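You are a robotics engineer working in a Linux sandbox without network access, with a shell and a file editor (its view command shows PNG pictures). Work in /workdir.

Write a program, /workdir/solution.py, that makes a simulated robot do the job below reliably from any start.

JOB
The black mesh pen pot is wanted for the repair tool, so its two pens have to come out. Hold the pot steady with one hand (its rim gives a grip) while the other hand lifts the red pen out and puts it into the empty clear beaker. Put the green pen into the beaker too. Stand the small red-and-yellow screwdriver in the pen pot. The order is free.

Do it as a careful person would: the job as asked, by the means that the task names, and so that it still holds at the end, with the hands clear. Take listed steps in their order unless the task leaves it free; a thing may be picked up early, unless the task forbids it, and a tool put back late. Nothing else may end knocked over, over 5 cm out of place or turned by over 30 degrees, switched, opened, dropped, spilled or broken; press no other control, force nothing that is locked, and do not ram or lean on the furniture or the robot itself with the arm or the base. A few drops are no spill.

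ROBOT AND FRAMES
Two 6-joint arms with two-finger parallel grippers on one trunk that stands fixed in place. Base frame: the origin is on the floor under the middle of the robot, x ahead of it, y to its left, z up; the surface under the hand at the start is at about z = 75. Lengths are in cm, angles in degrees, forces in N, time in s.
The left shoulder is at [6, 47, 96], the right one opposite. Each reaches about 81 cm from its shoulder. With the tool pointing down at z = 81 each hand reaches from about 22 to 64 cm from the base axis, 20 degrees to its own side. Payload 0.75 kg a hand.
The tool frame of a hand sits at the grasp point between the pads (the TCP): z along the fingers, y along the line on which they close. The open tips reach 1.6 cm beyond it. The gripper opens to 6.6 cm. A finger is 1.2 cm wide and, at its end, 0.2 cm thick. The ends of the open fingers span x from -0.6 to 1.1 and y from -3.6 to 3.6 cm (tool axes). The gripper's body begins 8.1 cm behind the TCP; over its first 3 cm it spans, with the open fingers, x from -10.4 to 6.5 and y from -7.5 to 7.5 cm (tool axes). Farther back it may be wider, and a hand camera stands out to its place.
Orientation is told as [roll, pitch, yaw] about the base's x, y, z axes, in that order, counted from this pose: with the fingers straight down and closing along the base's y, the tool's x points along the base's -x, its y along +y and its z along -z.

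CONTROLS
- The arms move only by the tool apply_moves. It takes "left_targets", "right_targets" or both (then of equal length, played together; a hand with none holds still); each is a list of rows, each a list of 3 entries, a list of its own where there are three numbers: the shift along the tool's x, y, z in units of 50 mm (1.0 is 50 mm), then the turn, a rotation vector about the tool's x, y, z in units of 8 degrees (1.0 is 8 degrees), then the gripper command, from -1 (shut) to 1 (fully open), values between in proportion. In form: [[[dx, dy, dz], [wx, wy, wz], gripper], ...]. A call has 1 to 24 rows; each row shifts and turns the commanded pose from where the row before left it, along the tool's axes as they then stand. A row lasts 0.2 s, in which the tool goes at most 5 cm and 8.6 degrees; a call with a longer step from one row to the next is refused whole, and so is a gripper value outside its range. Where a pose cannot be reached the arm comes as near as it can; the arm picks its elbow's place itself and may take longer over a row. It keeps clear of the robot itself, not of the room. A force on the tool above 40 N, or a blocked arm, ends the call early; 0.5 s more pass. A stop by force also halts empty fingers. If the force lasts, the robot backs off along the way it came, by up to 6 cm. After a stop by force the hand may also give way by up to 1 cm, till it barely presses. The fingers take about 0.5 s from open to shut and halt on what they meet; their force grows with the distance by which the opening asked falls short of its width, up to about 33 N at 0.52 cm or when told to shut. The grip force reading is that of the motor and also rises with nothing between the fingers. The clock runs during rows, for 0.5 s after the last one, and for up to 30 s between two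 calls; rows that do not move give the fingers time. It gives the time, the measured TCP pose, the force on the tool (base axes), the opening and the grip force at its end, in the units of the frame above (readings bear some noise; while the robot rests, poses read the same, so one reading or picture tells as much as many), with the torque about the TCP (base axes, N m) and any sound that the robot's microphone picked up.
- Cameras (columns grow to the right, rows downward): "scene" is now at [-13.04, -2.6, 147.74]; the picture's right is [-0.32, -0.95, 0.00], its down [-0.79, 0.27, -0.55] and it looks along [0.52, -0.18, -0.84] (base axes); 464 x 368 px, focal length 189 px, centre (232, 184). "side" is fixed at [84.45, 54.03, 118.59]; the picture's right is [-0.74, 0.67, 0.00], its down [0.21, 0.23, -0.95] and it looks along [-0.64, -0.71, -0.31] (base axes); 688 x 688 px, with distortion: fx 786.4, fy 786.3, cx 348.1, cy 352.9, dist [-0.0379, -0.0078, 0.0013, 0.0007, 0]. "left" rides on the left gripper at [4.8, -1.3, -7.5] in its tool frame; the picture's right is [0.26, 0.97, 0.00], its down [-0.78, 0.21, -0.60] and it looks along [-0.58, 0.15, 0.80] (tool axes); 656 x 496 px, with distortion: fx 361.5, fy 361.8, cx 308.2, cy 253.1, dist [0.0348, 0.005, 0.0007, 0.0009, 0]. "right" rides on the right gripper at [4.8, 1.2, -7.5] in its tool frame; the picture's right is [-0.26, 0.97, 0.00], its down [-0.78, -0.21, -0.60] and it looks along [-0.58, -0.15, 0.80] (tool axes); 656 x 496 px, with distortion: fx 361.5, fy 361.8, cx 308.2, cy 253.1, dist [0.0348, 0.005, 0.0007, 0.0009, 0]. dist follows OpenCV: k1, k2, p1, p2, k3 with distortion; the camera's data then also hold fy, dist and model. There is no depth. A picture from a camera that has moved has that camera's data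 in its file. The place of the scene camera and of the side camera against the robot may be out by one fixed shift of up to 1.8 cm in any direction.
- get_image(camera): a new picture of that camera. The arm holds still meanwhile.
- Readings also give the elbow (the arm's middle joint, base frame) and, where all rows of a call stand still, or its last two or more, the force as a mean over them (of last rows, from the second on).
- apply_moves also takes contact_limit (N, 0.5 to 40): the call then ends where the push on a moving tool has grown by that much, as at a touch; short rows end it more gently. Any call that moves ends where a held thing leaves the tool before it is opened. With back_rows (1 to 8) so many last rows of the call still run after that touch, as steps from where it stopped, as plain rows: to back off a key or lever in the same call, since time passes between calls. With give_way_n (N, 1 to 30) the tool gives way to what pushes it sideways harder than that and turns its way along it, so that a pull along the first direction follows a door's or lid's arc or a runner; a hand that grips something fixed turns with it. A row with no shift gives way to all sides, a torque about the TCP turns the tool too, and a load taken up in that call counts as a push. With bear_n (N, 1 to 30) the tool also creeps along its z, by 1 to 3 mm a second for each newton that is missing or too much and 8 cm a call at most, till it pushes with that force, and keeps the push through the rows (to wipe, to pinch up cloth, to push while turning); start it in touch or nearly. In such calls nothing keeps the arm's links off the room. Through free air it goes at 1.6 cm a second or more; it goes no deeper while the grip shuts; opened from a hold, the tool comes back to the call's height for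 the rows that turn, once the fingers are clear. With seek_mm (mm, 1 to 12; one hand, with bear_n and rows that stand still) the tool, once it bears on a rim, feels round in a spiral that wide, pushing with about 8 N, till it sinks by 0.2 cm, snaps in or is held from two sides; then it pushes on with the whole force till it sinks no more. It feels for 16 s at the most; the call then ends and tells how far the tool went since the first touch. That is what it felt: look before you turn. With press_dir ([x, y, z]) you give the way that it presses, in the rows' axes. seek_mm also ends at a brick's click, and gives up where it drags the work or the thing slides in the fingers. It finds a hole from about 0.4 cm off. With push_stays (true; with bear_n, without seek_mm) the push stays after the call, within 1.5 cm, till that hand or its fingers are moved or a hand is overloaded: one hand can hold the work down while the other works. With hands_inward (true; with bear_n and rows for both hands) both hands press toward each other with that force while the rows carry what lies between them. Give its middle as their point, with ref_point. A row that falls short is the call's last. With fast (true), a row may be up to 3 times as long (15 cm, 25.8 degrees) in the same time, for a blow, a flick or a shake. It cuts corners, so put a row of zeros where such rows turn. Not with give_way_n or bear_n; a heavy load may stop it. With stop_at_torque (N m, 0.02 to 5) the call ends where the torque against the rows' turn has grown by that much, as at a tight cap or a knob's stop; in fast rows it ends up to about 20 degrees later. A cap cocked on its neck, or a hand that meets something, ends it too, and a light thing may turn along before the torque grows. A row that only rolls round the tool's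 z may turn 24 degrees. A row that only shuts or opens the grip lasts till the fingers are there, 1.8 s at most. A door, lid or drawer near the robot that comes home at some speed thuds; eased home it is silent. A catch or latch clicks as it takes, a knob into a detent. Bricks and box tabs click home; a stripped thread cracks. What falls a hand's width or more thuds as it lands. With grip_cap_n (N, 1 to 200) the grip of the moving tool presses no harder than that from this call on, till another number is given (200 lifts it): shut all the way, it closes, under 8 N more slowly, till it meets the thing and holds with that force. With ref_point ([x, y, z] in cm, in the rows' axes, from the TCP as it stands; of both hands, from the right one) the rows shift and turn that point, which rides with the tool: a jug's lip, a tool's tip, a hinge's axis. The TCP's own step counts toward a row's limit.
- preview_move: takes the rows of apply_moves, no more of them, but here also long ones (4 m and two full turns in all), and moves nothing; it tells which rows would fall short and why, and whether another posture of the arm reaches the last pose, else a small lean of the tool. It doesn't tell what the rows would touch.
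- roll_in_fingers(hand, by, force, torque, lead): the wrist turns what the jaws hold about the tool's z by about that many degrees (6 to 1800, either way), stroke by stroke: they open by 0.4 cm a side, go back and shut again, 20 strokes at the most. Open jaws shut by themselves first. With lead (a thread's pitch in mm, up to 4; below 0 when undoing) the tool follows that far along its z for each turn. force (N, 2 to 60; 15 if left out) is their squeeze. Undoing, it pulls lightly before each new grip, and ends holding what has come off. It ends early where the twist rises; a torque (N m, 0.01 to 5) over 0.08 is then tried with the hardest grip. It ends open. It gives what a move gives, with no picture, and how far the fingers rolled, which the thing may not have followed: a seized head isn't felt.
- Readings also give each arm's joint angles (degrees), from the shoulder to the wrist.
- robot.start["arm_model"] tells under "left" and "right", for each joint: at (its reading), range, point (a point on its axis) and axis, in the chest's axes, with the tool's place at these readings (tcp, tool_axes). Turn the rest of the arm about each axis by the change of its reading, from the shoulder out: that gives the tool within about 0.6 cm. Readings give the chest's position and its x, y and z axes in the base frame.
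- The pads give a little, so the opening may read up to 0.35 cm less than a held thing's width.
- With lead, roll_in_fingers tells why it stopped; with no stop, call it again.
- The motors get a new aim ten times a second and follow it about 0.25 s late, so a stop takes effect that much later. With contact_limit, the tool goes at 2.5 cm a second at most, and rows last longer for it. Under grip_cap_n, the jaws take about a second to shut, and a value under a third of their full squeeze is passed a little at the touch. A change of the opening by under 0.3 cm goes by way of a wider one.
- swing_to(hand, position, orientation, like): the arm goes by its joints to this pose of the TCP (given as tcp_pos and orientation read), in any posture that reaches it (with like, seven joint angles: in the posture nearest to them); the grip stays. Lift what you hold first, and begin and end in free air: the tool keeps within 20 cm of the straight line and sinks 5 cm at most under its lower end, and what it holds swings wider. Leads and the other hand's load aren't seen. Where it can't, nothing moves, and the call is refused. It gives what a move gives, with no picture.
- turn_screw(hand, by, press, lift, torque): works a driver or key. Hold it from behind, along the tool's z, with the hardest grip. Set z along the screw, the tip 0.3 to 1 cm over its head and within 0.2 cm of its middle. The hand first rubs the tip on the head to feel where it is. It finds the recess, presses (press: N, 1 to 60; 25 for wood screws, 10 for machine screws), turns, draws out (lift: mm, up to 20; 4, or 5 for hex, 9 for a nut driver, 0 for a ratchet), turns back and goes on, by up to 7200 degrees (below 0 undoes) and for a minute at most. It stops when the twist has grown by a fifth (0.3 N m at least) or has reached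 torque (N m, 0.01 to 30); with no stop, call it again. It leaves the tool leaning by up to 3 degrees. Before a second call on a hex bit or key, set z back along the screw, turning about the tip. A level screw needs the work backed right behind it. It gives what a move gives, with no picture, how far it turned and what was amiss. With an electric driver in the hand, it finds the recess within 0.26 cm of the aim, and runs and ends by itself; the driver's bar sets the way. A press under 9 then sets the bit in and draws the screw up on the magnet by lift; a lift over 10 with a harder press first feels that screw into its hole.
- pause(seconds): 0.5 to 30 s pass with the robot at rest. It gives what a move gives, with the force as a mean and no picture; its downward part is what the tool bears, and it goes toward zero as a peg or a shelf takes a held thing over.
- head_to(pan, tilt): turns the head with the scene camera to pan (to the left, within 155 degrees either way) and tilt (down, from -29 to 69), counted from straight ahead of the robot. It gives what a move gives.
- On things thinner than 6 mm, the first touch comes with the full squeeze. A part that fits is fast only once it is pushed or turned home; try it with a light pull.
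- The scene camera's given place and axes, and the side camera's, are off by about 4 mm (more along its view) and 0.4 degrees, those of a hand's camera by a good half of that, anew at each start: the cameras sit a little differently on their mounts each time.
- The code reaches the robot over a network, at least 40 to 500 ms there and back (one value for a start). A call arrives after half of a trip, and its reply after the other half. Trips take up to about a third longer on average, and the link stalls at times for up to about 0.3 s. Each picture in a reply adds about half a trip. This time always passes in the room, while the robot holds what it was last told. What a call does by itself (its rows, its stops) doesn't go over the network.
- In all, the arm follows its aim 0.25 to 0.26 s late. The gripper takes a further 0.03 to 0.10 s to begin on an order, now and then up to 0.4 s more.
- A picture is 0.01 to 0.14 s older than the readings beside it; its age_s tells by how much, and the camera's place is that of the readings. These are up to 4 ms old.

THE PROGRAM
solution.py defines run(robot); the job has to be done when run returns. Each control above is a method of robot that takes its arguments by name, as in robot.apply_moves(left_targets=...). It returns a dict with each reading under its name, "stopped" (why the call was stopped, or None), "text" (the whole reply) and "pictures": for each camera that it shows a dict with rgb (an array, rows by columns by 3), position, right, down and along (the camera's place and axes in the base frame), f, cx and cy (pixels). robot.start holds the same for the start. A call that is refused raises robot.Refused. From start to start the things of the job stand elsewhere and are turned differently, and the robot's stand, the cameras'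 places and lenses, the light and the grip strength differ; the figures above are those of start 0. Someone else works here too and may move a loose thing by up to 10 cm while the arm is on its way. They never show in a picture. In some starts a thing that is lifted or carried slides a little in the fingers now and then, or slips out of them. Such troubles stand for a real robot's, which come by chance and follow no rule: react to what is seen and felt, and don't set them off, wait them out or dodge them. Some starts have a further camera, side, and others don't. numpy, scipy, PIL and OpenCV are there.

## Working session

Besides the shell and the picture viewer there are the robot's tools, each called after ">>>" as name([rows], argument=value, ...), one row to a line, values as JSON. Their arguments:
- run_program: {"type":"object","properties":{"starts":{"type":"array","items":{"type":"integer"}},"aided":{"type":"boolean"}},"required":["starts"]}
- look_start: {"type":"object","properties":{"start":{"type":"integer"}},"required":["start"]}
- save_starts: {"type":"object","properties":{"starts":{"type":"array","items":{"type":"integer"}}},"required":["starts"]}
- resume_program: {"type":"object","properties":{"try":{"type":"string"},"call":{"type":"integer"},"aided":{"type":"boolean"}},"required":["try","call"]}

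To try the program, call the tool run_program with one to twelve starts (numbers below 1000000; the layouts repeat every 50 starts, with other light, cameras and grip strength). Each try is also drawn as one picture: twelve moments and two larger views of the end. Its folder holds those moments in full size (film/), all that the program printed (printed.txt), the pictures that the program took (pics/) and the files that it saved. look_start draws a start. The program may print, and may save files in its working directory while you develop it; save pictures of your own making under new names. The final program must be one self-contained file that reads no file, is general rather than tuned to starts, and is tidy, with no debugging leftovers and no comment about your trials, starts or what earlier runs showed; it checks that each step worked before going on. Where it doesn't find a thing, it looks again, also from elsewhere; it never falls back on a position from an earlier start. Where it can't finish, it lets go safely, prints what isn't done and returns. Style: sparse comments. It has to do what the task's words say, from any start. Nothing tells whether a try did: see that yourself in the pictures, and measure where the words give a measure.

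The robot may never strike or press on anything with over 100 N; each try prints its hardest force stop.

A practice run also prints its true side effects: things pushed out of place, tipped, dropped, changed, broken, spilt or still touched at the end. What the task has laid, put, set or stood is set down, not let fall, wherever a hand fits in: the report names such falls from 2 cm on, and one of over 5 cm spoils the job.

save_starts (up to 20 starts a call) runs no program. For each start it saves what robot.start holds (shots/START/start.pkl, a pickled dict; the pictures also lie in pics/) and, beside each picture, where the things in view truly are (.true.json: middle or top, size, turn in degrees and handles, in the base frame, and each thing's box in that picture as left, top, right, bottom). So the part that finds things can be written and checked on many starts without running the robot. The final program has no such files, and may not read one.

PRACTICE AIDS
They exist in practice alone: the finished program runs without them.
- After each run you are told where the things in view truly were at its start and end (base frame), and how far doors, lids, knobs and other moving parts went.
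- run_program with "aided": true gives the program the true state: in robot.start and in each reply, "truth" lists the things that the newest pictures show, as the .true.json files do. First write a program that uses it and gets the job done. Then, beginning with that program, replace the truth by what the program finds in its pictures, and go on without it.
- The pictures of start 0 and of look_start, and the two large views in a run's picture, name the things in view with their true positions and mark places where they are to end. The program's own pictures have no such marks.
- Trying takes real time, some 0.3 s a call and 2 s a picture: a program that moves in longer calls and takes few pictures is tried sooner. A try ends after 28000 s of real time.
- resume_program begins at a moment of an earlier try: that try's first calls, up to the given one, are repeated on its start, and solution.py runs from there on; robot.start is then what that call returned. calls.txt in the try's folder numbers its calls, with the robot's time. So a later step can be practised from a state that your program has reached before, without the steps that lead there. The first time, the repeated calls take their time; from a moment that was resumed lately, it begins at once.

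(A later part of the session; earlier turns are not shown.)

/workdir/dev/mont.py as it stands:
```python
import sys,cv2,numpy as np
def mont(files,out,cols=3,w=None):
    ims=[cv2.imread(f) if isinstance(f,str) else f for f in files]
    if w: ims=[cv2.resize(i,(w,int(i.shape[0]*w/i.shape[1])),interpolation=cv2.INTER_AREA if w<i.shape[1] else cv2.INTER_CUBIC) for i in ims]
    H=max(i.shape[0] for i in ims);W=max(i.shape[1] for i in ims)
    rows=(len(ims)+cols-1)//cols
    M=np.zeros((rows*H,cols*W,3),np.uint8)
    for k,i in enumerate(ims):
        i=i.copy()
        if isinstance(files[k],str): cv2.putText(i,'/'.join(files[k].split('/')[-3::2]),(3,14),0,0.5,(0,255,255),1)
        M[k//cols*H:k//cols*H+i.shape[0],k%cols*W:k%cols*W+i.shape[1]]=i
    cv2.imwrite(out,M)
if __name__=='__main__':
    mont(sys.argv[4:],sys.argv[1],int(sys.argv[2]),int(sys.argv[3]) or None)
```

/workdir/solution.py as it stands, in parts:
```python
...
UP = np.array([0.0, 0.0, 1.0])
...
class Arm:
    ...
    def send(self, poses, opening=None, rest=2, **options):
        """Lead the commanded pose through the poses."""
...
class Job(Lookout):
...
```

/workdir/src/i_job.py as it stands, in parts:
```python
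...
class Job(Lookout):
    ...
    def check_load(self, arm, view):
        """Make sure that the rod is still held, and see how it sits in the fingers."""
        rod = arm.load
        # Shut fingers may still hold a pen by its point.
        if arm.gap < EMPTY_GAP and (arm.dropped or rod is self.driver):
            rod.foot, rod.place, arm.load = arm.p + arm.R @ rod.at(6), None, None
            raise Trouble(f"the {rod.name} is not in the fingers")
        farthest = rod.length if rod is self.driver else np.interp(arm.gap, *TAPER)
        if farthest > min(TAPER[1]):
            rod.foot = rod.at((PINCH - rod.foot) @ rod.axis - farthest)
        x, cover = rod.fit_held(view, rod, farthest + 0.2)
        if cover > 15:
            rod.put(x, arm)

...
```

View /tmp/m.png

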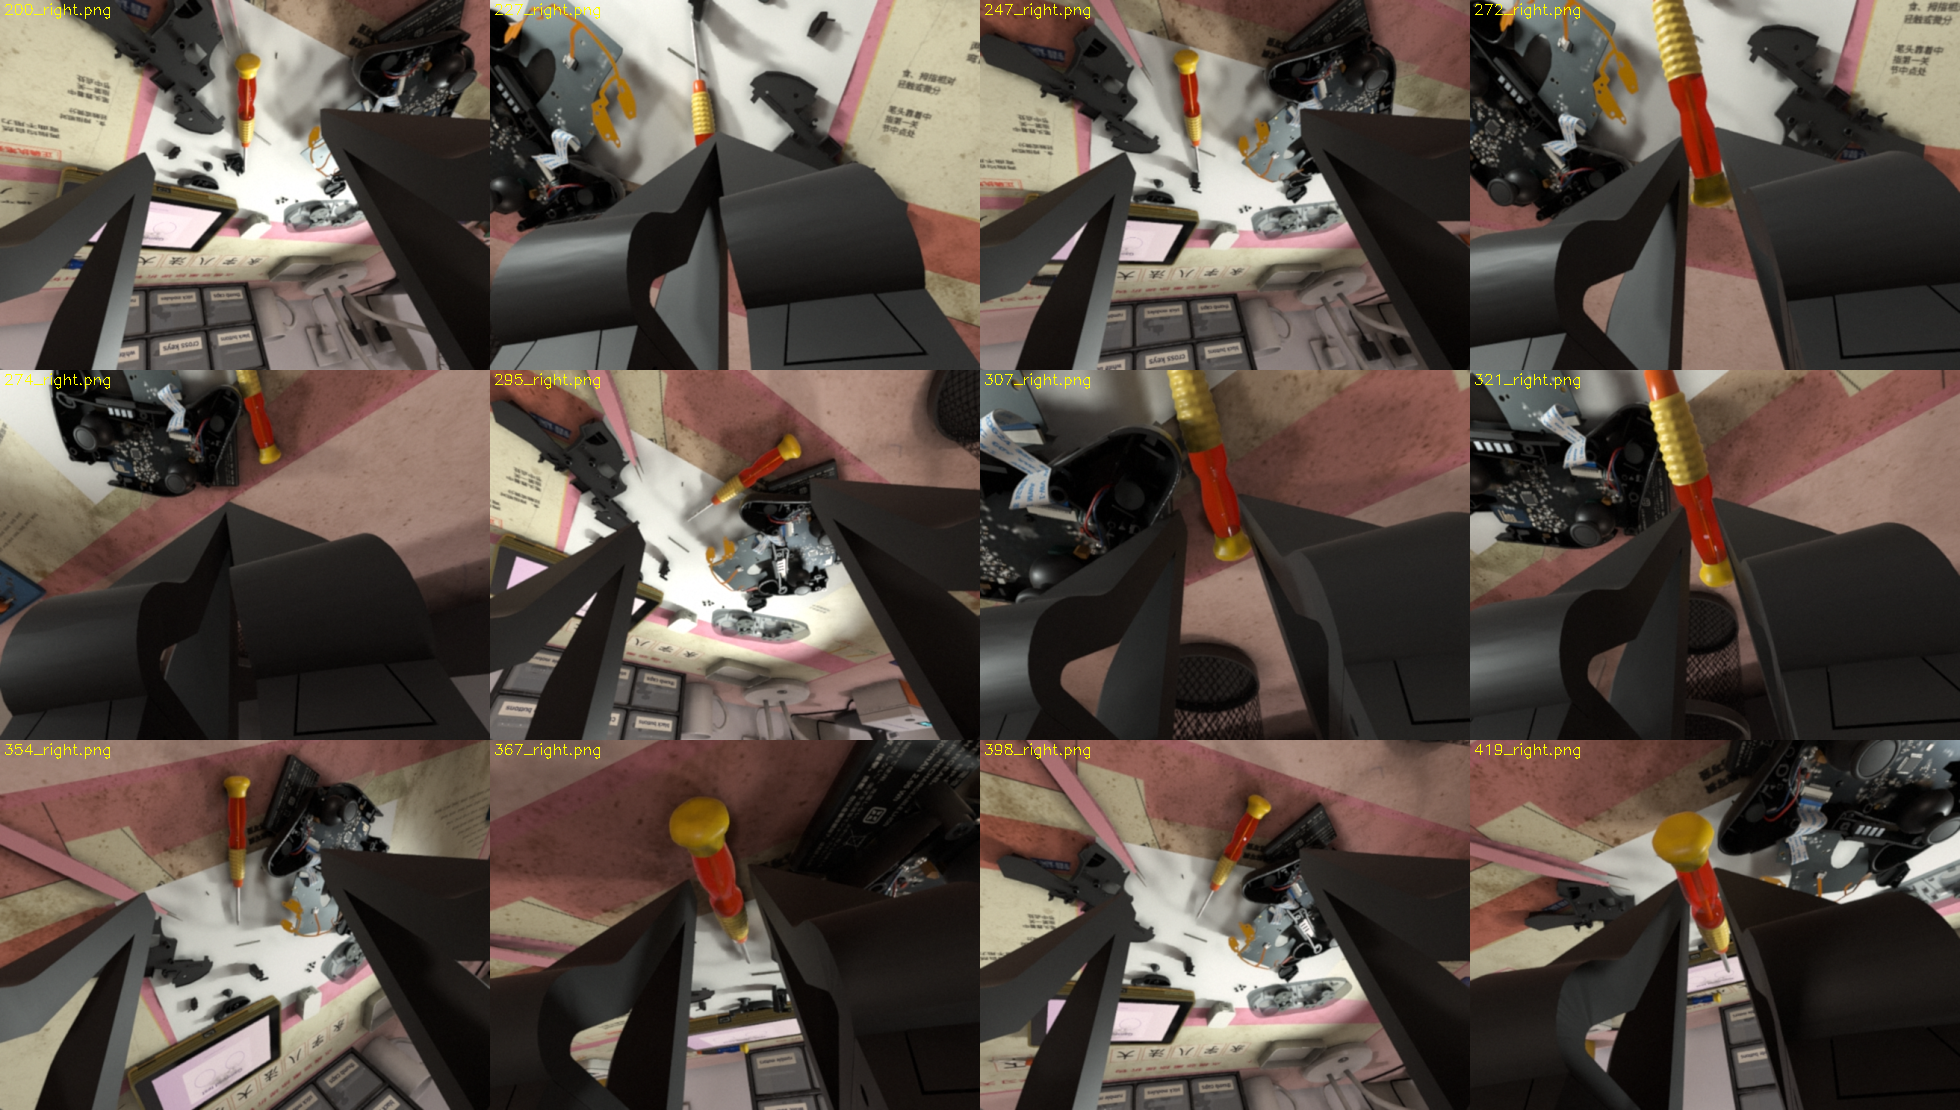

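```bash
cd /workdir/runs/069_start409/pics; ls | awk -F_ '$1>190 && $1<250' | grep png | tr '\n' ' '; sed -n '170,206p' ../calls.txt | tr '\n' ';'; python /workdir/dev/mont.py /tmp/m.png 3 656 198_right.png 200_right.png 215_right.png 245_right.png 247_right.png 227_right.png; cat /workdir/dev/sol_pick.py | head -40
```

```text
193_left.png 198_right.png 200_right.png 204_right.png 206_right.png 208_right.png 210_right.png 212_right.png 215_right.png 227_right.png 229_right.png 232_right.png 234_right.png 237_left.png 239_left.png 242_left.png 245_right.png 247_right.png 170 344.1 s apply_moves;171 346.9 s apply_moves;172 347.1 s get_image;173 348.6 s apply_moves;174 348.8 s get_image;175 350.3 s apply_moves;176 350.5 s get_image;177 352.6 s apply_moves;178 352.8 s get_image;179 354.3 s apply_moves;180 354.5 s get_image;181 356.0 s apply_moves;182 358.3 s apply_moves;183 358.5 s get_image;184 360.6 s apply_moves;185 362.1 s apply_moves;186 363.4 s apply_moves;187 364.6 s apply_moves;188 365.9 s apply_moves;189 367.2 s apply_moves;190 369.9 s apply_moves;191 371.7 s apply_moves;192 375.8 s apply_moves;193 378.4 s apply_moves;194 378.6 s get_image;195 381.9 s apply_moves;196 382.1 s get_image;197 385.6 s apply_moves;198 385.8 s get_image;199 391.5 s apply_moves;200 391.6 s get_image;201 396.7 s apply_moves;202 400.6 s apply_moves;203 400.8 s get_image;204 404.4 s apply_moves;205 404.6 s get_image;206 409.6 s apply_moves;import sys,glob; sys.path.insert(0,'/workdir/dev')
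import wrap
def run(robot):
    wrap.go(robot,sorted(glob.glob('/workdir/src/*.py'))+['/workdir/dev/x_pick.py'])
```

View /tmp/m.png

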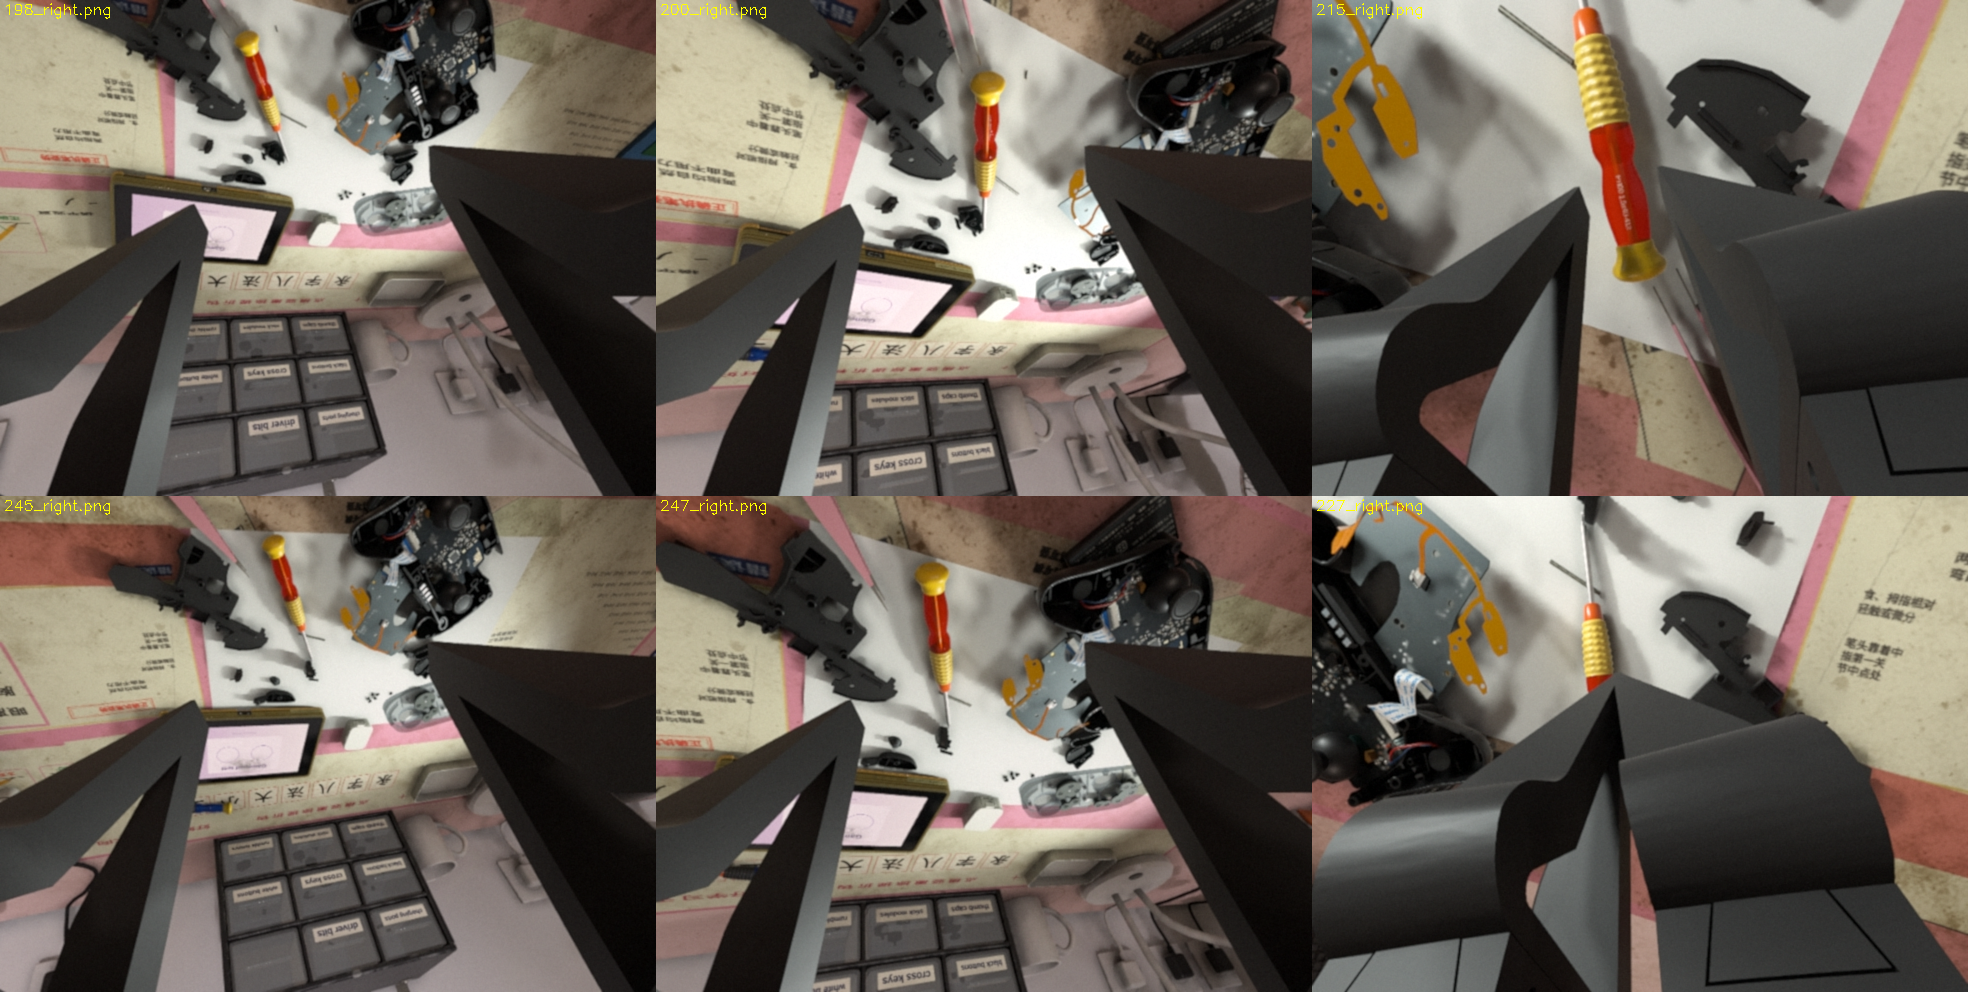

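```bash
cd /workdir; for d in runs/0[3-6]*; do n=$(grep -c "left the tool" $d/printed.txt 2>/dev/null); m=$(grep -c "is not in the fingers" $d/printed.txt 2>/dev/null); if [ "$n" != "0" ] || [ "$m" != "0" ]; then echo "$(basename $d) $n $m: $(grep -oE "row [0-9]+ \((left|right)|the (red pen|green pen|screwdriver) is not in the f" $d/printed.txt | sed 's/ is not in the f//; s/the //' | tr '\n' ',' | cut -c1-200)"; fi; done; ls runs | awk -F_ '$1>=31' | wc -l; cat dev/tablepicks.py; cat dev/x_pick.py
```

```text
030_start31 1 1: row 7 (right,screwdriver,
030_start77 1 1: row 9 (left,red pen,
040_start40 1 1: row 9 (left,red pen,
040_start45 1 1: row 1 (right,red pen,
044_start262 1 1: row 7 (right,screwdriver,
059_start340 1 1: row 3 (left,red pen,
066_start350 1 1: row 12 (left,green pen,
066_start352 6 4: row 14 (left,red pen,row 13 (right,screwdriver,row 3 (right,row 7 (right,screwdriver,row 3 (right,row 7 (right,screwdriver,
066_start354 1 1: row 10 (right,red pen,
066_start362 2 2: row 15 (left,green pen,row 11 (right,screwdriver,
066_start368 0 1: red pen,
066_start384 0 1: red pen,
067_start16 1 0: row 3 (right,
067_start22 1 1: row 10 (left,screwdriver,
067_start7 1 1: row 1 (right,screwdriver,
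068_start359 1 1: row 3 (left,red pen,
068_start366 3 3: row 12 (left,red pen,row 7 (right,screwdriver,row 8 (right,screwdriver,
069_start409 3 3: row 8 (right,screwdriver,row 13 (right,screwdriver,row 17 (right,screwdriver,
148
import sys,glob,re
for d in sorted(sum([glob.glob(f'/workdir/runs/{a}_start*') for a in sys.argv[1:]],[])):
    try: L=open(d+'/trace.txt').read().split('\n')
    except: continue
    for i,l in enumerate(L):
        if 'sink_onto' in l:
            name=[x for x in L[:i] if ' pick ' in x][-1].split()[3][:5]
            out=[];z=None;fit=None;nh=0
            for m in L[i+1:]:
                if ' pick ' in m or 'close_in' in m: break
                if ' q ' in m and not out: fit=m
                if 'heave' in m and not out: z=m.split('[')[1].split(']')[0].split()[2]; nh+=1
                if 'grip' in m: out.append(m.split('gap')[1].strip())
                if 'Setback' in m: out.append(m[m.index('Setback')+8:][:70]); break
                if 'held screw' in m: out.append(m.split('cover')[1])
            print(d.split('/')[-1],name,'pv',l.split('pivot')[1].strip(),'z',z,nh,out)
def run(robot):
    j=Job(robot); arm,rod=j.right,j.driver
    j.tune(arm)
    def things(T): return T['things'] if isinstance(T,dict) and 'things' in T else T if isinstance(T,list) else [x for w in T.values() for x in w]
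    for v,n in zip(j.vessels,('pen pot','beaker')):
        x=[x for x in things(robot.start['truth']) if n in x['name']][0]
        v.foot=np.r_[(x.get('centre') or x['top'])[:2],75.]
    j.find_rod([arm],rod); j.rest(j.left)
    so=j.sink_onto; lo=arm.lower; H=[]
    def lower(*a,**k): H.append(lo(*a,**k)); return H[-1]
    arm.lower=lower; prev={}
    now={}
    def sd(): return np.r_[now['swivel cap']['centre'][:2],now['red screwdriver']['yaw']]
    def moved(cams=('right',)):
        out=[]
        for cam in cams:
            for x in things(robot._r.get_image(camera=cam)['truth']):
                now[x['name']]=x
                if any(w in x['name'] for w in('trigg','dome','button','frame','pin')) and 'centre' in x:
                    v=np.r_[x['centre'],x['yaw'],x['tilt']]; k=x['name'],round(x['size'][0],1); d=v-prev.get(k,v); prev[k]=v
                    if (norm(d[:3])>.15 or abs(d[3:]).max()>2) and norm(d[:3])<4: out.append('%s %.1f/%d/%d'%(x['name'].split()[-1][:4],norm(d[:3]),d[3],d[4]))
        return out
    hv=arm.heave
    def sink(*a):
        H.clear(); so(*a); m0=moved(); c=sd(); lat=(arm.p-a[1].p)@[-.485,.875,0]
        def heave(h):
            arm.heave=hv; g=arm.gap; e=arm.p[2]-a[1].p[2]; m=moved(); d=sd()-c; hv(h); m2=moved()
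            print('pv%.0f'%(a[1].pivot/DEG),*['%.2f'%h for h in H],'e%.2f lat%.2f g%.2f cap%+.2f y%+d'%(e,lat,g,d[:2]@[-.485,.875],d[2]),*m0,'|',*m,'|',*m2)
        arm.heave=heave
    j.sink_onto=sink; moved()
    for k in range(3):
        try: j.pick(arm,rod,j.transfers(arm,rod,j.pot,True).first('x')); break
        except Trouble as t: print(t); j.back_out(arm)
    j.back_out(arm)
```

```bash
cd /workdir/runs/069_start409; paste <(grep get_image calls.txt | cut -d' ' -f1) <(ls pics | grep png | grep -v ^000) | tr '\t' ':' | tr '\n' ' '; sed -n '183,196p' calls.txt | tr '\n' ';'; cat /workdir/dev/wrap.py
```

```text
3:004_left.png 5:006_left.png 7:009_left.png 9:011_left.png 12:015_right.png 15:020_right.png 17:022_right.png 19:024_right.png 29:037_left.png 31:040_left.png 33:042_left.png 37:047_left.png 46:058_right.png 59:075_left.png 61:077_left.png 65:082_left.png 72:090_left.png 74:093_left.png 76:095_left.png 79:098_left.png 88:109_left.png 90:112_left.png 92:114_left.png 96:118_left.png 103:126_right.png 105:129_left.png 106:130_left.png 108:132_left.png 110:134_left.png 112:136_left.png 115:140_left.png 124:150_left.png 126:152_left.png 128:155_left.png 130:157_left.png 133:160_left.png 142:170_left.png 144:172_left.png 146:175_left.png 150:179_left.png 163:193_left.png 167:198_right.png 169:200_right.png 172:204_right.png 174:206_right.png 176:208_right.png 178:210_right.png 180:212_right.png 183:215_right.png 194:227_right.png 196:229_right.png 198:232_right.png 200:234_right.png 203:237_left.png 205:239_left.png 207:242_left.png 210:245_right.png 212:247_right.png 215:251_right.png 217:253_right.png 219:255_right.png 221:257_right.png 223:259_right.png 226:262_right.png 235:272_right.png 237:274_right.png 239:276_right.png 241:278_right.png 243:280_right.png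 247:285_left.png 249:287_left.png 251:289_left.png 254:292_right.png 256:295_right.png 259:298_right.png 261:300_right.png 263:302_right.png 265:304_right.png 268:307_right.png 281:321_right.png 294:335_right.png 296:337_right.png 298:339_right.png 302:343_left.png 305:347_left.png 307:349_left.png 310:352_right.png 312:354_right.png 314:356_right.png 316:358_right.png 318:360_right.png 320:362_right.png 324:367_right.png 334:377_right.png 336:379_right.png 338:381_right.png 341:385_right.png 344:388_left.png 346:390_left.png 348:392_left.png 352:396_right.png 354:398_right.png 356:401_right.png 358:403_right.png 360:405_right.png 362:407_right.png 365:410_right.png 374:419_right.png 376:421_right.png 378:423_right.png 383:429_right.png 393:439_right.png 183 358.5 s get_image;184 360.6 s apply_moves;185 362.1 s apply_moves;186 363.4 s apply_moves;187 364.6 s apply_moves;188 365.9 s apply_moves;189 367.2 s apply_moves;190 369.9 s apply_moves;191 371.7 s apply_moves;192 375.8 s apply_moves;193 378.4 s apply_moves;194 378.6 s get_image;195 381.9 s apply_moves;196 382.1 s get_image;import pickle,glob,traceback,time,os
import numpy as np
class Rec:
    def __init__(s,robot):
        s._r=robot; s.start=robot.start; s.Refused=robot.Refused; s.log=[]; s.last=robot.start; s.n=0; s.views=[]
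    def note(s,**k): s.log.append(('note',k,None))
    def __getattr__(s,n):
        def f(**k):
            o=getattr(s._r,n)(**k); s.log.append((n,k,o)); s.n+=1
            if n!='get_image': s.last=o
            ex=[l for l in o['text'].split('\n') if any(w in l for w in('reach','sound','heard','slip','left the'))]
            if o['stopped'] or ex: s.say('  [call',s.n,n,o['stopped'],ex,']')
            return o
        return f
    def say(s,*a): print(s.n,*a,file=open('trace.txt','a'))
def load(files):
    g={}
    src='\n\n'.join(open(f).read() for f in files)
    open('/tmp/built.py','w').write(src)
    exec(compile(src,'/tmp/built.py','exec'),g); return g
def spy(g,r):
    import cv2
    np.set_printoptions(precision=2,suppress=True,linewidth=200); os.makedirs('ovl',exist_ok=True)
    def pr(*a): r.say('PRINT',*a); print(r.n,' '.join(map(str,a))[:110])
    g['print']=pr; g['say']=r.say
    def draw(view,uv,col,txt):
        if not hasattr(view,'im'): view.im=(255*(view.picture['rgb'][...,::-1]/255.)**.65).astype(np.uint8).copy(); view.k=0; view.n=r.n
        for u in uv: cv2.circle(view.im,np.round(np.clip(u,-999,999)*16).astype(int).tolist(),12,col,-1,cv2.LINE_AA,4)
        cv2.putText(view.im,f'{view.n} {txt}',(4,488-20*view.k),0,.55,col,1); view.k+=1; cv2.imwrite(f'ovl/{view.n:03d}.jpg',view.im)
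    sn=g['Job'].snap
    def snap(s,arm):
        v=sn(s,arm); r.views.append(dict(n=r.n,arm=arm.name,arms={a.name:dict(p=a.p,R=a.R,q=a.q,gap=a.gap,eye=a.eye,sight=a.sight,tilt=a.tilt,load=a.load and (a.load.name,a.load.foot,a.load.axis)) for a in s.arms},fits=[])); v.rec=r.views[-1]; draw(v,[],(255,255,255),arm.name); return v
    g['Job'].snap=snap
    V,R=g['Vessel'],g['Rod']; vf,rf=V.fit,R.fit
    def vfit(s,view,prior,cov,guesses=None):
        o=vf(s,view,prior,cov,guesses)+(s.quality,); x=o[0]; r.say('   ',s.name,'wide' if guesses is not None else '','q',np.round(o[2:],2),'of %d'%(s.foot is not None and s.shown(view,x[3:])),x[:3],'d',x[:3]-prior[:3],'tilt',np.degrees(x[3:]).round(1))
        view.rec['fits'].append((s.name,)+tuple(o)); u,_,c=s.outline(view,x); draw(view,u[c>=0],(0,255,0) if o[2]>.5 else (0,0,255),f'{s.name} {o[2]:.2f}'); return o[:2]
    def rfit(s,view,guesses,spread,tilt,*a):
        x,q=rf(s,view,guesses,spread,tilt,*a); r.say('   ',s.name,'q',round(q,2),x[:3],g['unit'](x[3:]-x[:3]))
        view.rec['fits'].append((s.name,x,tilt,q)); draw(view,s.outline(view,x,tilt)[0],(255,255,0) if q>.45 else (255,0,255),f'{s.name} {q:.2f}'); return x,q
    V.fit,R.fit=vfit,rfit
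    fh=R.fit_held
    def hfit(s,view,like):
        x,q=fh(s,view,like); a=g['unit'](x[3:]-x[:3]); r.say('    held',s.name,'cover %.0f s %.1f pv %.0f'%(q,(g['PINCH']-x[:3])@a,np.degrees(np.arctan2(-a[0],-a[2]))))
        if q>10: draw(view,s.outline(view,(view.p+x.reshape(2,3)@view.R.T).ravel(),np.zeros(3))[0],(255,255,0),f'held {s.name} {q:.0f}')
        return x,q
    R.fit_held=hfit
    cn=R.cover_near
    def near(s,view,shift):
        c=cn(s,view,shift); g['print']('near',s.name[0],'lifted' if np.any(shift) else 'stays',int(c)); return c
    R.cover_near=near
    tk=g['track']
    def track(view,rods,tilt,spread):
        a=rods[0].at(11.5); q=tk(view,rods,tilt,spread); r.say('    track',len(rods),rods[0].name,'q',round(q,2),'tool shift',(rods[0].at(11.5)-a)@view.R)
        if spread<.2: x=rods[0].at([0,11]).ravel(); view.rec['fits'].append((rods[0].name,x,tilt,q)); draw(view,rods[0].outline(view,x,tilt)[0],(255,255,0),f'track {q:.2f}')
        return q
    g['track']=track
    def wrapm(C,n,after=None):
        f=getattr(C,n)
        def w(s,*a,**k):
            if not after: r.say(n,*[getattr(x,'name',None) or (hasattr(x,'cost') and 'cost %.1f'%x.cost+(' s %.1f pivot %.0f'%(x.s,np.degrees(x.pivot)) if hasattr(x,'pivot') else '')) or '' for x in a])
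            o=f(s,*a,**k)
            if after: after(s,*a,**k)
            return o
        setattr(C,n,w)
    for n in 'find_vessel find_rod look_into hold_pot release_pot pick stand close_in sink_onto put_back sort_out'.split():
        if hasattr(g['Job'],n): wrapm(g['Job'],n)
    wrapm(g['Arm'],'glide',lambda s,p,R,*a,**k:r.say('      glide',s.name,p,'err',s.p-p,'F',r.last[s.name+'_ft_force'],'gap',s.gap))
    wrapm(g['Arm'],'heave',lambda s,h,*a,**k:r.say('      heave',s.name,round(h,2),s.p,'gap',s.gap))
    wrapm(g['Arm'],'grip',lambda s,o,*a,**k:r.say('      grip',s.name,o,'gap',s.gap,r.last[s.name+'_grasp_force']))
def disturb(g,r):
    J=g['Job']; done=set(); rng=np.random.default_rng(int(1e4*abs(r.start['left_tcp_pos'][2]+r.start['right_tcp_pos'][0])))
    def shift(s,th):
        for _ in range(99):
            d=g['heading'](rng.uniform(0,6.3))*rng.uniform(3,9.5)
            if th is s.driver or (22<th.foot[0]+d[0]<38 and all(np.linalg.norm(th.foot+d-v.foot)>10 for v in s.vessels if v is not th)): break
        for x in [th]+s.contents(th): x.foot=x.foot+d
        g['print']('SHIFT',th.name,d[:2].round(1))
    ins=J.inspect
    def inspect(s,arm,*a,**k):
        if getattr(s,'fake',0): s.fake=0; return s.snap(arm)
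        return ins(s,arm,*a,**k)
    J.inspect=inspect
    def hook(n,which):
        f=getattr(J,n)
        def w(s,*a):
            th=which(s,*a)
            if th and (n,th.name) not in done: done.add((n,th.name)); shift(s,th); s.fake=th is not s.driver
            try: return f(s,*a)
            finally: s.fake=0
        setattr(J,n,w)
    hook('hold_pot',lambda s:s.pot); hook('stand',lambda s,a:s.goals[a.load]); hook('take',lambda s,a,rods:rods[0] is s.driver and s.driver)
def go(robot,files,shaken=False):
    g=load(files); r=Rec(robot); spy(g,r)
    if shaken: disturb(g,r)
    try: g['run'](r)
    except Exception as e: r.say(traceback.format_exc()); print('CRASH',repr(e))
    finally:
        for n,k,o in r.log:
            if o and n=='get_image':
                o.pop('text',None)
                for p in o['pictures'].values(): p.pop('rgb')
        pickle.dump(r.views,open('views.pkl','wb')); pickle.dump((robot.start,r.log),open('log.pkl','wb'))
```

```bash
cd /workdir; sed -i 's/def hfit(s,view,like):/def hfit(s,view,*like):/; s/x,q=fh(s,view,like);/x,q=fh(s,view,*like);/' dev/wrap.py; cat > dev/x_depth.py <<'E'
def run(robot):
    j=Job(robot); arm=j.right
    def things(T): return T['things'] if isinstance(T,dict) and 'things' in T else T if isinstance(T,list) else [x for w in T.values() for x in w]
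    def rep(tag):
        o=robot._r.get_image(camera='right'); T={x['name']:x for x in things(o['truth'])}
        s=T.get('red screwdriver',{}); c=T.get('swivel cap',{})
        print(tag,'t',o.get('t'),'tcp',arm.p,'gap',arm.gap,'sd',s.get('centre'),s.get('tilt'),'cap',c.get('centre'))
    rep('gripped')
    try:
        arm.opening=0; arm.command=arm.p,arm.R
        for k in range(8):
            arm.send([(arm.command[0]+UP,arm.command[1])],0); rep('up%d'%k)
    except Trouble as t: print(t); rep('lost')
E
sed 's/x_pick/x_depth/' dev/sol_pick.py > solution.py
```

```text
(no output)
```

>>> resume_program(try="069_start409", call=191, aided=true)

```text
start 409: the program ran to its end; ended at 385 s after 17 calls; force stops 0; side effects: none; picture: runs/070_start409/film.png
truly, at the start (base frame, cm): pen pot middle [29.5, -0.6, 79.9], turned 153.0 degrees; pen middle [29.2, 0.5, 81.4], turned 154.0 degrees; beaker top [31.5, 14.1, 75.4], turned 92.0 degrees; pen middle [28.4, -1.2, 81.4], turned 150.0 degrees; red screwdriver middle [53.1, -12.2, 75.7], turned -151.0 degrees; pen pot top [29.5, -0.6, 75.4], turned 153.0 degrees; lab beaker middle [31.5, 13.9, 79.7], turned 92.0 degrees; thumb stick middle [42.6, -2.0, 78.2], turned to -0.0 degrees (shut 0.0, open 20.0); ribbon cable middle [45.4, -4.3, 77.7], turned to 0.1 degrees (shut 0.0, open 50.0); ribbon loop middle [47.1, -5.3, 78.1], turned to -0.0 degrees (shut 0.0, open 50.0); worn battery pack middle [41.8, -4.4, 75.3], turned -34.0 degrees; flex contact pad middle [49.6, -7.7, 78.3], turned to 1.5 degrees (shut 0.0, open 50.0); pair of tweezers middle [43.2, -19.9, 75.5], turned -134.0 degrees; tweezer leg middle [42.8, -21.1, 75.5], turned to -0.0 degrees (shut 0.0, open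 4.0); thumb stick middle [48.7, 1.1, 78.3], turned to -0.0 degrees (shut 0.0, open 20.0); swivel cap middle [47.9, -15.1, 75.8], turned to -0.0 degrees (shut 0.0, open 360.0)
truly, at the end (base frame, cm): pen pot middle [29.7, -0.4, 79.9], turned 154.0 degrees; pen middle [29.3, 14.2, 82.3], turned -170.0 degrees; beaker top [31.5, 14.1, 75.4], turned 92.0 degrees; pen middle [31.8, 13.2, 81.5], turned -96.0 degrees; red screwdriver middle [51.0, -13.6, 75.7], turned -157.0 degrees; pen pot top [29.7, -0.4, 75.4], turned 154.0 degrees; swivel cap middle [45.5, -15.9, 75.8], turned to 8.5 degrees (shut 0.0, open 360.0); inner frame middle [49.6, -19.7, 75.7], turned -123.0 degrees; flex contact pad middle [49.6, -7.7, 78.3], turned to 1.5 degrees (shut 0.0, open 50.0); hinge pin middle [53.6, -10.1, 75.1], turned -109.0 degrees; tweezer leg middle [42.7, -21.1, 75.5], turned to -0.0 degrees (shut 0.0, open 4.0); pair of tweezers middle [43.2, -19.9, 75.5], turned -137.0 degrees; ribbon loop middle [47.1, -5.3, 78.1], turned to -0.0 degrees (shut 0.0, open 50.0); small button middle [57.2, -17.3, 75.3], turned -90.0 degrees; shoulder trigger middle [56.7, -11.4, 75.7], turned -103.0 degrees; flex cable middle [52.7, -4.9, 78.1], turned to -0.0 degrees (shut 0.0, open 50.0)
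truly, parts that move: thumb stick turns from 0 (shut) to 20 (open) degrees: -0 at the start, -0 to -0 on the way, -0 at the end; ribbon cable turns from 0 (shut) to 50 (open) degrees: 0.1 at the start, 0.1 to 0.1 on the way, 0.1 at the end; ribbon loop turns from 0 (shut) to 50 (open) degrees: -0 at the start, -0 to -0 on the way, -0 at the end; flex contact pad turns from 0 (shut) to 50 (open) degrees: 1.5 at the start, 1.5 to 1.5 on the way, 1.5 at the end; tweezer leg turns from 0 (shut) to 4 (open) degrees: -0 at the start, -0 to -0 on the way, -0 at the end; thumb stick turns from 0 (shut) to 20 (open) degrees: -0 at the start, -0 to -0 on the way, -0 at the end; swivel cap turns from 0 (shut) to 360 (open) degrees: -0 at the start, -0.2 to 8.5 on the way, 8.5 at the end; flex tail turns from 0 (shut) to 50 (open) degrees: -0 at the start, -0 to -0 on the way, -0 at the end
0 gripped t None tcp [ 48.85 -15.34  76.6 ] gap 1.12 sd [53.1, -12.2, 75.7] 0 cap [47.9, -15.0, 75.8]
1 up0 t None tcp [ 48.7  -15.42  76.61] gap 1.12 sd [53.0, -12.3, 75.7] 1 cap [47.7, -15.1, 75.8]
2 up1 t None tcp [ 48.44 -15.67  76.69] gap 1.12 sd [52.7, -12.6, 75.7] 2 cap [47.5, -15.4, 75.9]
3 up2 t None tcp [ 48.31 -15.74  77.44] gap 1.12 sd [52.6, -12.7, 76.4] 2 cap [47.4, -15.5, 76.7]
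4 up3 t None tcp [ 48.27 -15.75  78.31] gap 1.12 sd [52.6, -12.7, 77.2] 2 cap [47.3, -15.5, 77.5]
5 up4 t None tcp [ 48.23 -15.81  79.36] gap 1.12 sd [52.5, -12.8, 78.3] 2 cap [47.3, -15.6, 78.6]
6 up5 t None tcp [ 48.17 -15.84  80.26] gap 1.12 sd [52.5, -12.8, 79.2] 2 cap [47.3, -15.6, 79.5]
7 up6 t None tcp [ 48.17 -15.86  81.2 ] gap 1.12 sd [52.5, -12.8, 80.1] 2 cap [47.3, -15.6, 80.4]
8 the right arm stopped: stopped in row 3 (right hand): the held thing left the tool; the commanded pose is now 
8 lost t None tcp [ 48.29 -15.74  82.41] gap 0.0 sd [51.0, -13.6, 75.7] 8 cap [45.5, -15.9, 75.8]
```

```bash
cd /workdir; cp dev/sol_dev.py solution.py
```

```text
(no output)
```

>>> run_program(starts=[419,420,421,424,425,426,428,429,430,432,433,435])

```text
start 419: the program ran to its end; ended at 339 s after 159 calls; force stops 0; side effects: none; picture: runs/071_start419/film.png
truly, at the start (base frame, cm): pen pot middle [32.5, -4.9, 79.9], turned 78.0 degrees; pen middle [33.5, -4.4, 81.4], turned 78.0 degrees; beaker top [30.5, 13.2, 75.4], turned 174.0 degrees; pen middle [31.7, -4.0, 81.4], turned 75.0 degrees; red screwdriver middle [53.1, -7.2, 75.7], turned -151.0 degrees; pen pot top [32.5, -4.9, 75.4], turned 78.0 degrees; lab beaker middle [30.7, 13.2, 79.7], turned 174.0 degrees; thumb stick middle [42.6, 3.0, 78.2], turned to -0.0 degrees (shut 0.0, open 20.0); pair of tweezers middle [43.2, -14.9, 75.5], turned -134.0 degrees; tweezer leg middle [42.8, -16.1, 75.5], turned to -0.0 degrees (shut 0.0, open 4.0); thumb stick middle [48.7, 6.1, 78.3], turned to -0.0 degrees (shut 0.0, open 20.0); ribbon cable middle [45.4, 0.7, 77.7], turned to 0.1 degrees (shut 0.0, open 50.0); ribbon loop middle [47.1, -0.3, 78.1], turned to -0.0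 degrees (shut 0.0, open 50.0); opened gamepad middle [46.6, 3.3, 76.6], turned -90.0 degrees; worn battery pack middle [41.8, 0.6, 75.3], turned -34.0 degrees; inner frame middle [49.3, -14.3, 75.7], turned -123.0 degrees
truly, at the end (base frame, cm): pen pot middle [32.4, -4.7, 79.9], turned 78.0 degrees; pen middle [31.4, 13.0, 81.5], turned 16.0 degrees; beaker top [30.5, 13.2, 75.4], turned 174.0 degrees; pen middle [29.0, 14.8, 82.5], turned 143.0 degrees; red screwdriver middle [32.6, -5.3, 79.9], turned 103.0 degrees; pen pot top [32.4, -4.7, 75.4], turned 78.0 degrees; iron's power key middle [42.8, 46.6, 77.2], slid to -0.0 (shut 0.0, open 0.2); cordless soldering iron middle [42.8, 46.7, 76.2], turned -90.0 degrees; green circuit board middle [49.2, 41.0, 75.6], turned -90.0 degrees; soldering tray middle [46.5, 46.0, 75.7], turned -90.0 degrees; red circuit board middle [41.5, -52.0, 75.3], turned -90.0 degrees; lab beaker middle [30.7, 13.2, 79.7], turned 174.0 degrees; test key middle [58.7, -42.4, 76.8], slid to -0.0 (shut 0.0, open 0.2); tweezer leg middle [42.8, -16.1, 75.5], turned to -0.0 degrees (shut 0.0, open 4.0); pair of tweezers middle [43.2, -14.9, 75.5], turned -134.0 degrees; battery tester middle [61.2, -40.0, 75.9], turned -90.0 degrees
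truly, parts that move: thumb stick turns from 0 (shut) to 20 (open) degrees: -0 at the start, -0 to -0 on the way, -0 at the end; tweezer leg turns from 0 (shut) to 4 (open) degrees: -0 at the start, -0 to -0 on the way, -0 at the end; thumb stick turns from 0 (shut) to 20 (open) degrees: -0 at the start, -0 to -0 on the way, -0 at the end; ribbon cable turns from 0 (shut) to 50 (open) degrees: 0.1 at the start, 0.1 to 0.1 on the way, 0.1 at the end; ribbon loop turns from 0 (shut) to 50 (open) degrees: -0 at the start, -0 to -0 on the way, -0 at the end; flex tail turns from 0 (shut) to 50 (open) degrees: -0 at the start, -0 to -0 on the way, -0 at the end; flex contact pad turns from 0 (shut) to 50 (open) degrees: 1.5 at the start, 1.5 to 1.5 on the way, 1.5 at the end; iron's power key slides from 0 (shut) to 2 (open) mm: -0 at the start, -0 to -0 on the way, -0 at the end
50 near g lifted 0
159 Done: both pens are in the beaker and the screwdriver stands in the pen pot.

start 420: the program ran to its end; ended at 308 s after 156 calls; force stops 0; side effects: none; picture: runs/071_start420/film.png
truly, at the start (base frame, cm): pen pot middle [27.8, -17.6, 79.9], turned -67.0 degrees; pen middle [27.3, -18.6, 81.4], turned -67.0 degrees; beaker top [22.5, 10.1, 75.4], turned -100.0 degrees; pen middle [29.0, -17.9, 81.4], turned -70.0 degrees; red screwdriver middle [53.1, -12.2, 75.7], turned -151.0 degrees; pen pot top [27.8, -17.6, 75.4], turned -67.0 degrees; lab beaker middle [22.5, 10.3, 79.7], turned -100.0 degrees; thumb stick middle [42.6, -2.0, 78.2], turned to -0.0 degrees (shut 0.0, open 20.0); ribbon cable middle [45.4, -4.3, 77.7], turned to 0.1 degrees (shut 0.0, open 50.0); worn battery pack middle [41.8, -4.4, 75.3], turned -34.0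 degrees; thumb stick middle [48.7, 1.1, 78.3], turned to -0.0 degrees (shut 0.0, open 20.0); ribbon loop middle [47.1, -5.3, 78.1], turned to -0.0 degrees (shut 0.0, open 50.0); opened gamepad middle [46.6, -1.7, 76.6], turned -90.0 degrees; flex contact pad middle [49.6, -7.7, 78.3], turned to 1.5 degrees (shut 0.0, open 50.0); flex tail middle [52.3, -2.4, 78.4], turned to -0.0 degrees (shut 0.0, open 50.0); key board middle [50.6, -4.1, 77.2], turned -90.0 degrees
truly, at the end (base frame, cm): pen pot middle [27.9, -17.4, 79.9], turned -68.0 degrees; pen middle [22.6, 9.2, 81.5], turned -69.0 degrees; beaker top [22.5, 10.1, 75.4], turned -100.0 degrees; pen middle [24.2, 8.9, 82.1], turned -83.0 degrees; red screwdriver middle [27.2, -17.2, 80.2], turned 174.0 degrees; pen pot top [27.9, -17.4, 75.4], turned -68.0 degrees; swivel cap middle [24.6, -17.0, 85.5], turned to 0.8 degrees (shut 0.0, open 360.0); cordless soldering iron middle [42.8, 41.7, 76.2], turned -90.0 degrees; soldering tray middle [46.5, 41.0, 75.7], turned -90.0 degrees; green circuit board middle [49.2, 36.0, 75.6], turned -90.0 degrees; tweezer leg middle [42.8, -21.1, 75.5], turned to -0.0 degrees (shut 0.0, open 4.0); pair of tweezers middle [43.2, -19.9, 75.5], turned -134.0 degrees; inner frame middle [49.3, -19.3, 75.7], turned -123.0 degrees; blue circuit board middle [58.5, 39.0, 75.3], turned -90.0 degrees; test key middle [58.7, -47.4, 76.8], slid to -0.0 (shut 0.0, open 0.2); red circuit board middle [41.5, -57.0, 75.3], turned -90.0 degrees
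truly, parts that move: thumb stick turns from 0 (shut) to 20 (open) degrees: -0 at the start, -0 to -0 on the way, -0 at the end; ribbon cable turns from 0 (shut) to 50 (open) degrees: 0.1 at the start, 0.1 to 0.1 on the way, 0.1 at the end; thumb stick turns from 0 (shut) to 20 (open) degrees: -0 at the start, -0 to -0 on the way, -0 at the end; ribbon loop turns from 0 (shut) to 50 (open) degrees: -0 at the start, -0 to -0 on the way, -0 at the end; flex contact pad turns from 0 (shut) to 50 (open) degrees: 1.5 at the start, 1.5 to 1.5 on the way, 1.5 at the end; flex tail turns from 0 (shut) to 50 (open) degrees: -0 at the start, -0 to -0 on the way, -0 at the end; tweezer leg turns from 0 (shut) to 4 (open) degrees: -0 at the start, -0 to -0 on the way, -0 at the end; iron's power key slides from 0 (shut) to 2 (open) mm: -0 at the start, -0 to -0 on the way, -0 at the end
48 near g lifted 90
156 Done: both pens are in the beaker and the screwdriver stands in the pen pot.

start 421: the program ran to its end; ended at 349 s after 173 calls; force stops 0; side effects: none; picture: runs/071_start421/film.png
truly, at the start (base frame, cm): pen pot middle [31.9, 2.6, 79.9], turned -60.0 degrees; pen middle [31.5, 1.5, 81.4], turned -59.0 degrees; beaker top [26.4, 22.9, 75.4], turned 27.0 degrees; pen middle [33.1, 2.5, 81.4], turned -63.0 degrees; red screwdriver middle [53.1, -12.2, 75.7], turned -151.0 degrees; pen pot top [31.9, 2.6, 75.4], turned -60.0 degrees; thumb stick middle [42.6, -2.0, 78.2], turned to -0.0 degrees (shut 0.0, open 20.0); ribbon cable middle [45.4, -4.3, 77.7], turned to 0.1 degrees (shut 0.0, open 50.0); ribbon loop middle [47.1, -5.3, 78.1], turned to -0.0 degrees (shut 0.0, open 50.0); worn battery pack middle [41.8, -4.4, 75.3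], turned -34.0 degrees; flex contact pad middle [49.6, -7.7, 78.3], turned to 1.5 degrees (shut 0.0, open 50.0); thumb stick middle [48.7, 1.1, 78.3], turned to -0.0 degrees (shut 0.0, open 20.0); opened gamepad middle [46.6, -1.7, 76.6], turned -90.0 degrees; flex tail middle [52.3, -2.4, 78.4], turned to -0.0 degrees (shut 0.0, open 50.0); key board middle [50.6, -4.1, 77.2], turned -90.0 degrees; flex cable middle [52.7, -4.9, 78.1], turned to -0.0 degrees (shut 0.0, open 50.0)
truly, at the end (base frame, cm): pen pot middle [31.9, 2.7, 79.9], turned -57.0 degrees; pen middle [26.1, 21.8, 81.5], turned -131.0 degrees; beaker top [26.3, 22.8, 75.4], turned 28.0 degrees; pen middle [24.6, 21.9, 82.1], turned -117.0 degrees; red screwdriver middle [31.9, 2.6, 80.1], turned 143.0 degrees; pen pot top [31.9, 2.7, 75.4], turned -57.0 degrees; iron's power key middle [42.8, 41.6, 77.2], slid to -0.0 (shut 0.0, open 0.2); lab beaker middle [26.2, 22.7, 79.7], turned 28.0 degrees; cordless soldering iron middle [42.8, 41.7, 76.2], turned -90.0 degrees; soldering tray middle [46.5, 41.0, 75.7], turned -90.0 degrees; green circuit board middle [49.2, 36.0, 75.6], turned -90.0 degrees; tweezer leg middle [42.8, -21.1, 75.5], turned to -0.0 degrees (shut 0.0, open 4.0); pair of tweezers middle [43.2, -19.9, 75.5], turned -134.0 degrees; inner frame middle [49.3, -19.3, 75.7], turned -123.0 degrees; swivel cap middle [29.5, 4.4, 85.2], turned to -0.3 degrees (shut 0.0, open 360.0); blue circuit board middle [58.5, 39.0, 75.3], turned -90.0 degrees
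truly, parts that move: thumb stick turns from 0 (shut) to 20 (open) degrees: -0 at the start, -0 to -0 on the way, -0 at the end; ribbon cable turns from 0 (shut) to 50 (open) degrees: 0.1 at the start, 0.1 to 0.1 on the way, 0.1 at the end; ribbon loop turns from 0 (shut) to 50 (open) degrees: -0 at the start, -0 to -0 on the way, -0 at the end; flex contact pad turns from 0 (shut) to 50 (open) degrees: 1.5 at the start, 1.5 to 1.5 on the way, 1.5 at the end; thumb stick turns from 0 (shut) to 20 (open) degrees: -0 at the start, -0 to -0 on the way, -0 at the end; flex tail turns from 0 (shut) to 50 (open) degrees: -0 at the start, -0 to -0 on the way, -0 at the end; flex cable turns from 0 (shut) to 50 (open) degrees: -0 at the start, -0 to -0 on the way, -0 at the end; tweezer leg turns from 0 (shut) to 4 (open) degrees: -0 at the start, -0 to -0 on the way, -0 at the end
45 near g lifted 71
173 Done: both pens are in the beaker and the screwdriver stands in the pen pot.

start 424: the program ran to its end; ended at 338 s after 163 calls; force stops 0; side effects: none; picture: runs/071_start424/film.png
truly, at the start (base frame, cm): pen pot middle [24.6, -8.4, 79.9], turned -53.0 degrees; pen middle [24.4, -9.5, 81.4], turned -52.0 degrees; beaker top [30.4, 9.6, 75.4], turned 48.0 degrees; pen middle [25.8, -8.4, 81.4], turned -56.0 degrees; red screwdriver middle [58.1, -12.2, 75.7], turned -151.0 degrees; pen pot top [24.6, -8.4, 75.4], turned -53.0 degrees; lab beaker middle [30.3, 9.5, 79.7], turned 48.0 degrees; thumb stick middle [47.6, -2.0, 78.2], turned to -0.0 degrees (shut 0.0, open 20.0); ribbon cable middle [50.4, -4.3, 77.7], turned to 0.1 degrees (shut 0.0, open 50.0); worn battery pack middle [46.8, -4.4, 75.3], turned -34.0 degrees;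 pair of tweezers middle [48.2, -19.9, 75.5], turned -134.0 degrees; tweezer leg middle [47.8, -21.1, 75.5], turned to -0.0 degrees (shut 0.0, open 4.0); thumb stick middle [53.7, 1.1, 78.3], turned to -0.0 degrees (shut 0.0, open 20.0); ribbon loop middle [52.1, -5.3, 78.1], turned to -0.0 degrees (shut 0.0, open 50.0); opened gamepad middle [51.6, -1.7, 76.6], turned -90.0 degrees; flex contact pad middle [54.6, -7.7, 78.3], turned to 1.5 degrees (shut 0.0, open 50.0)
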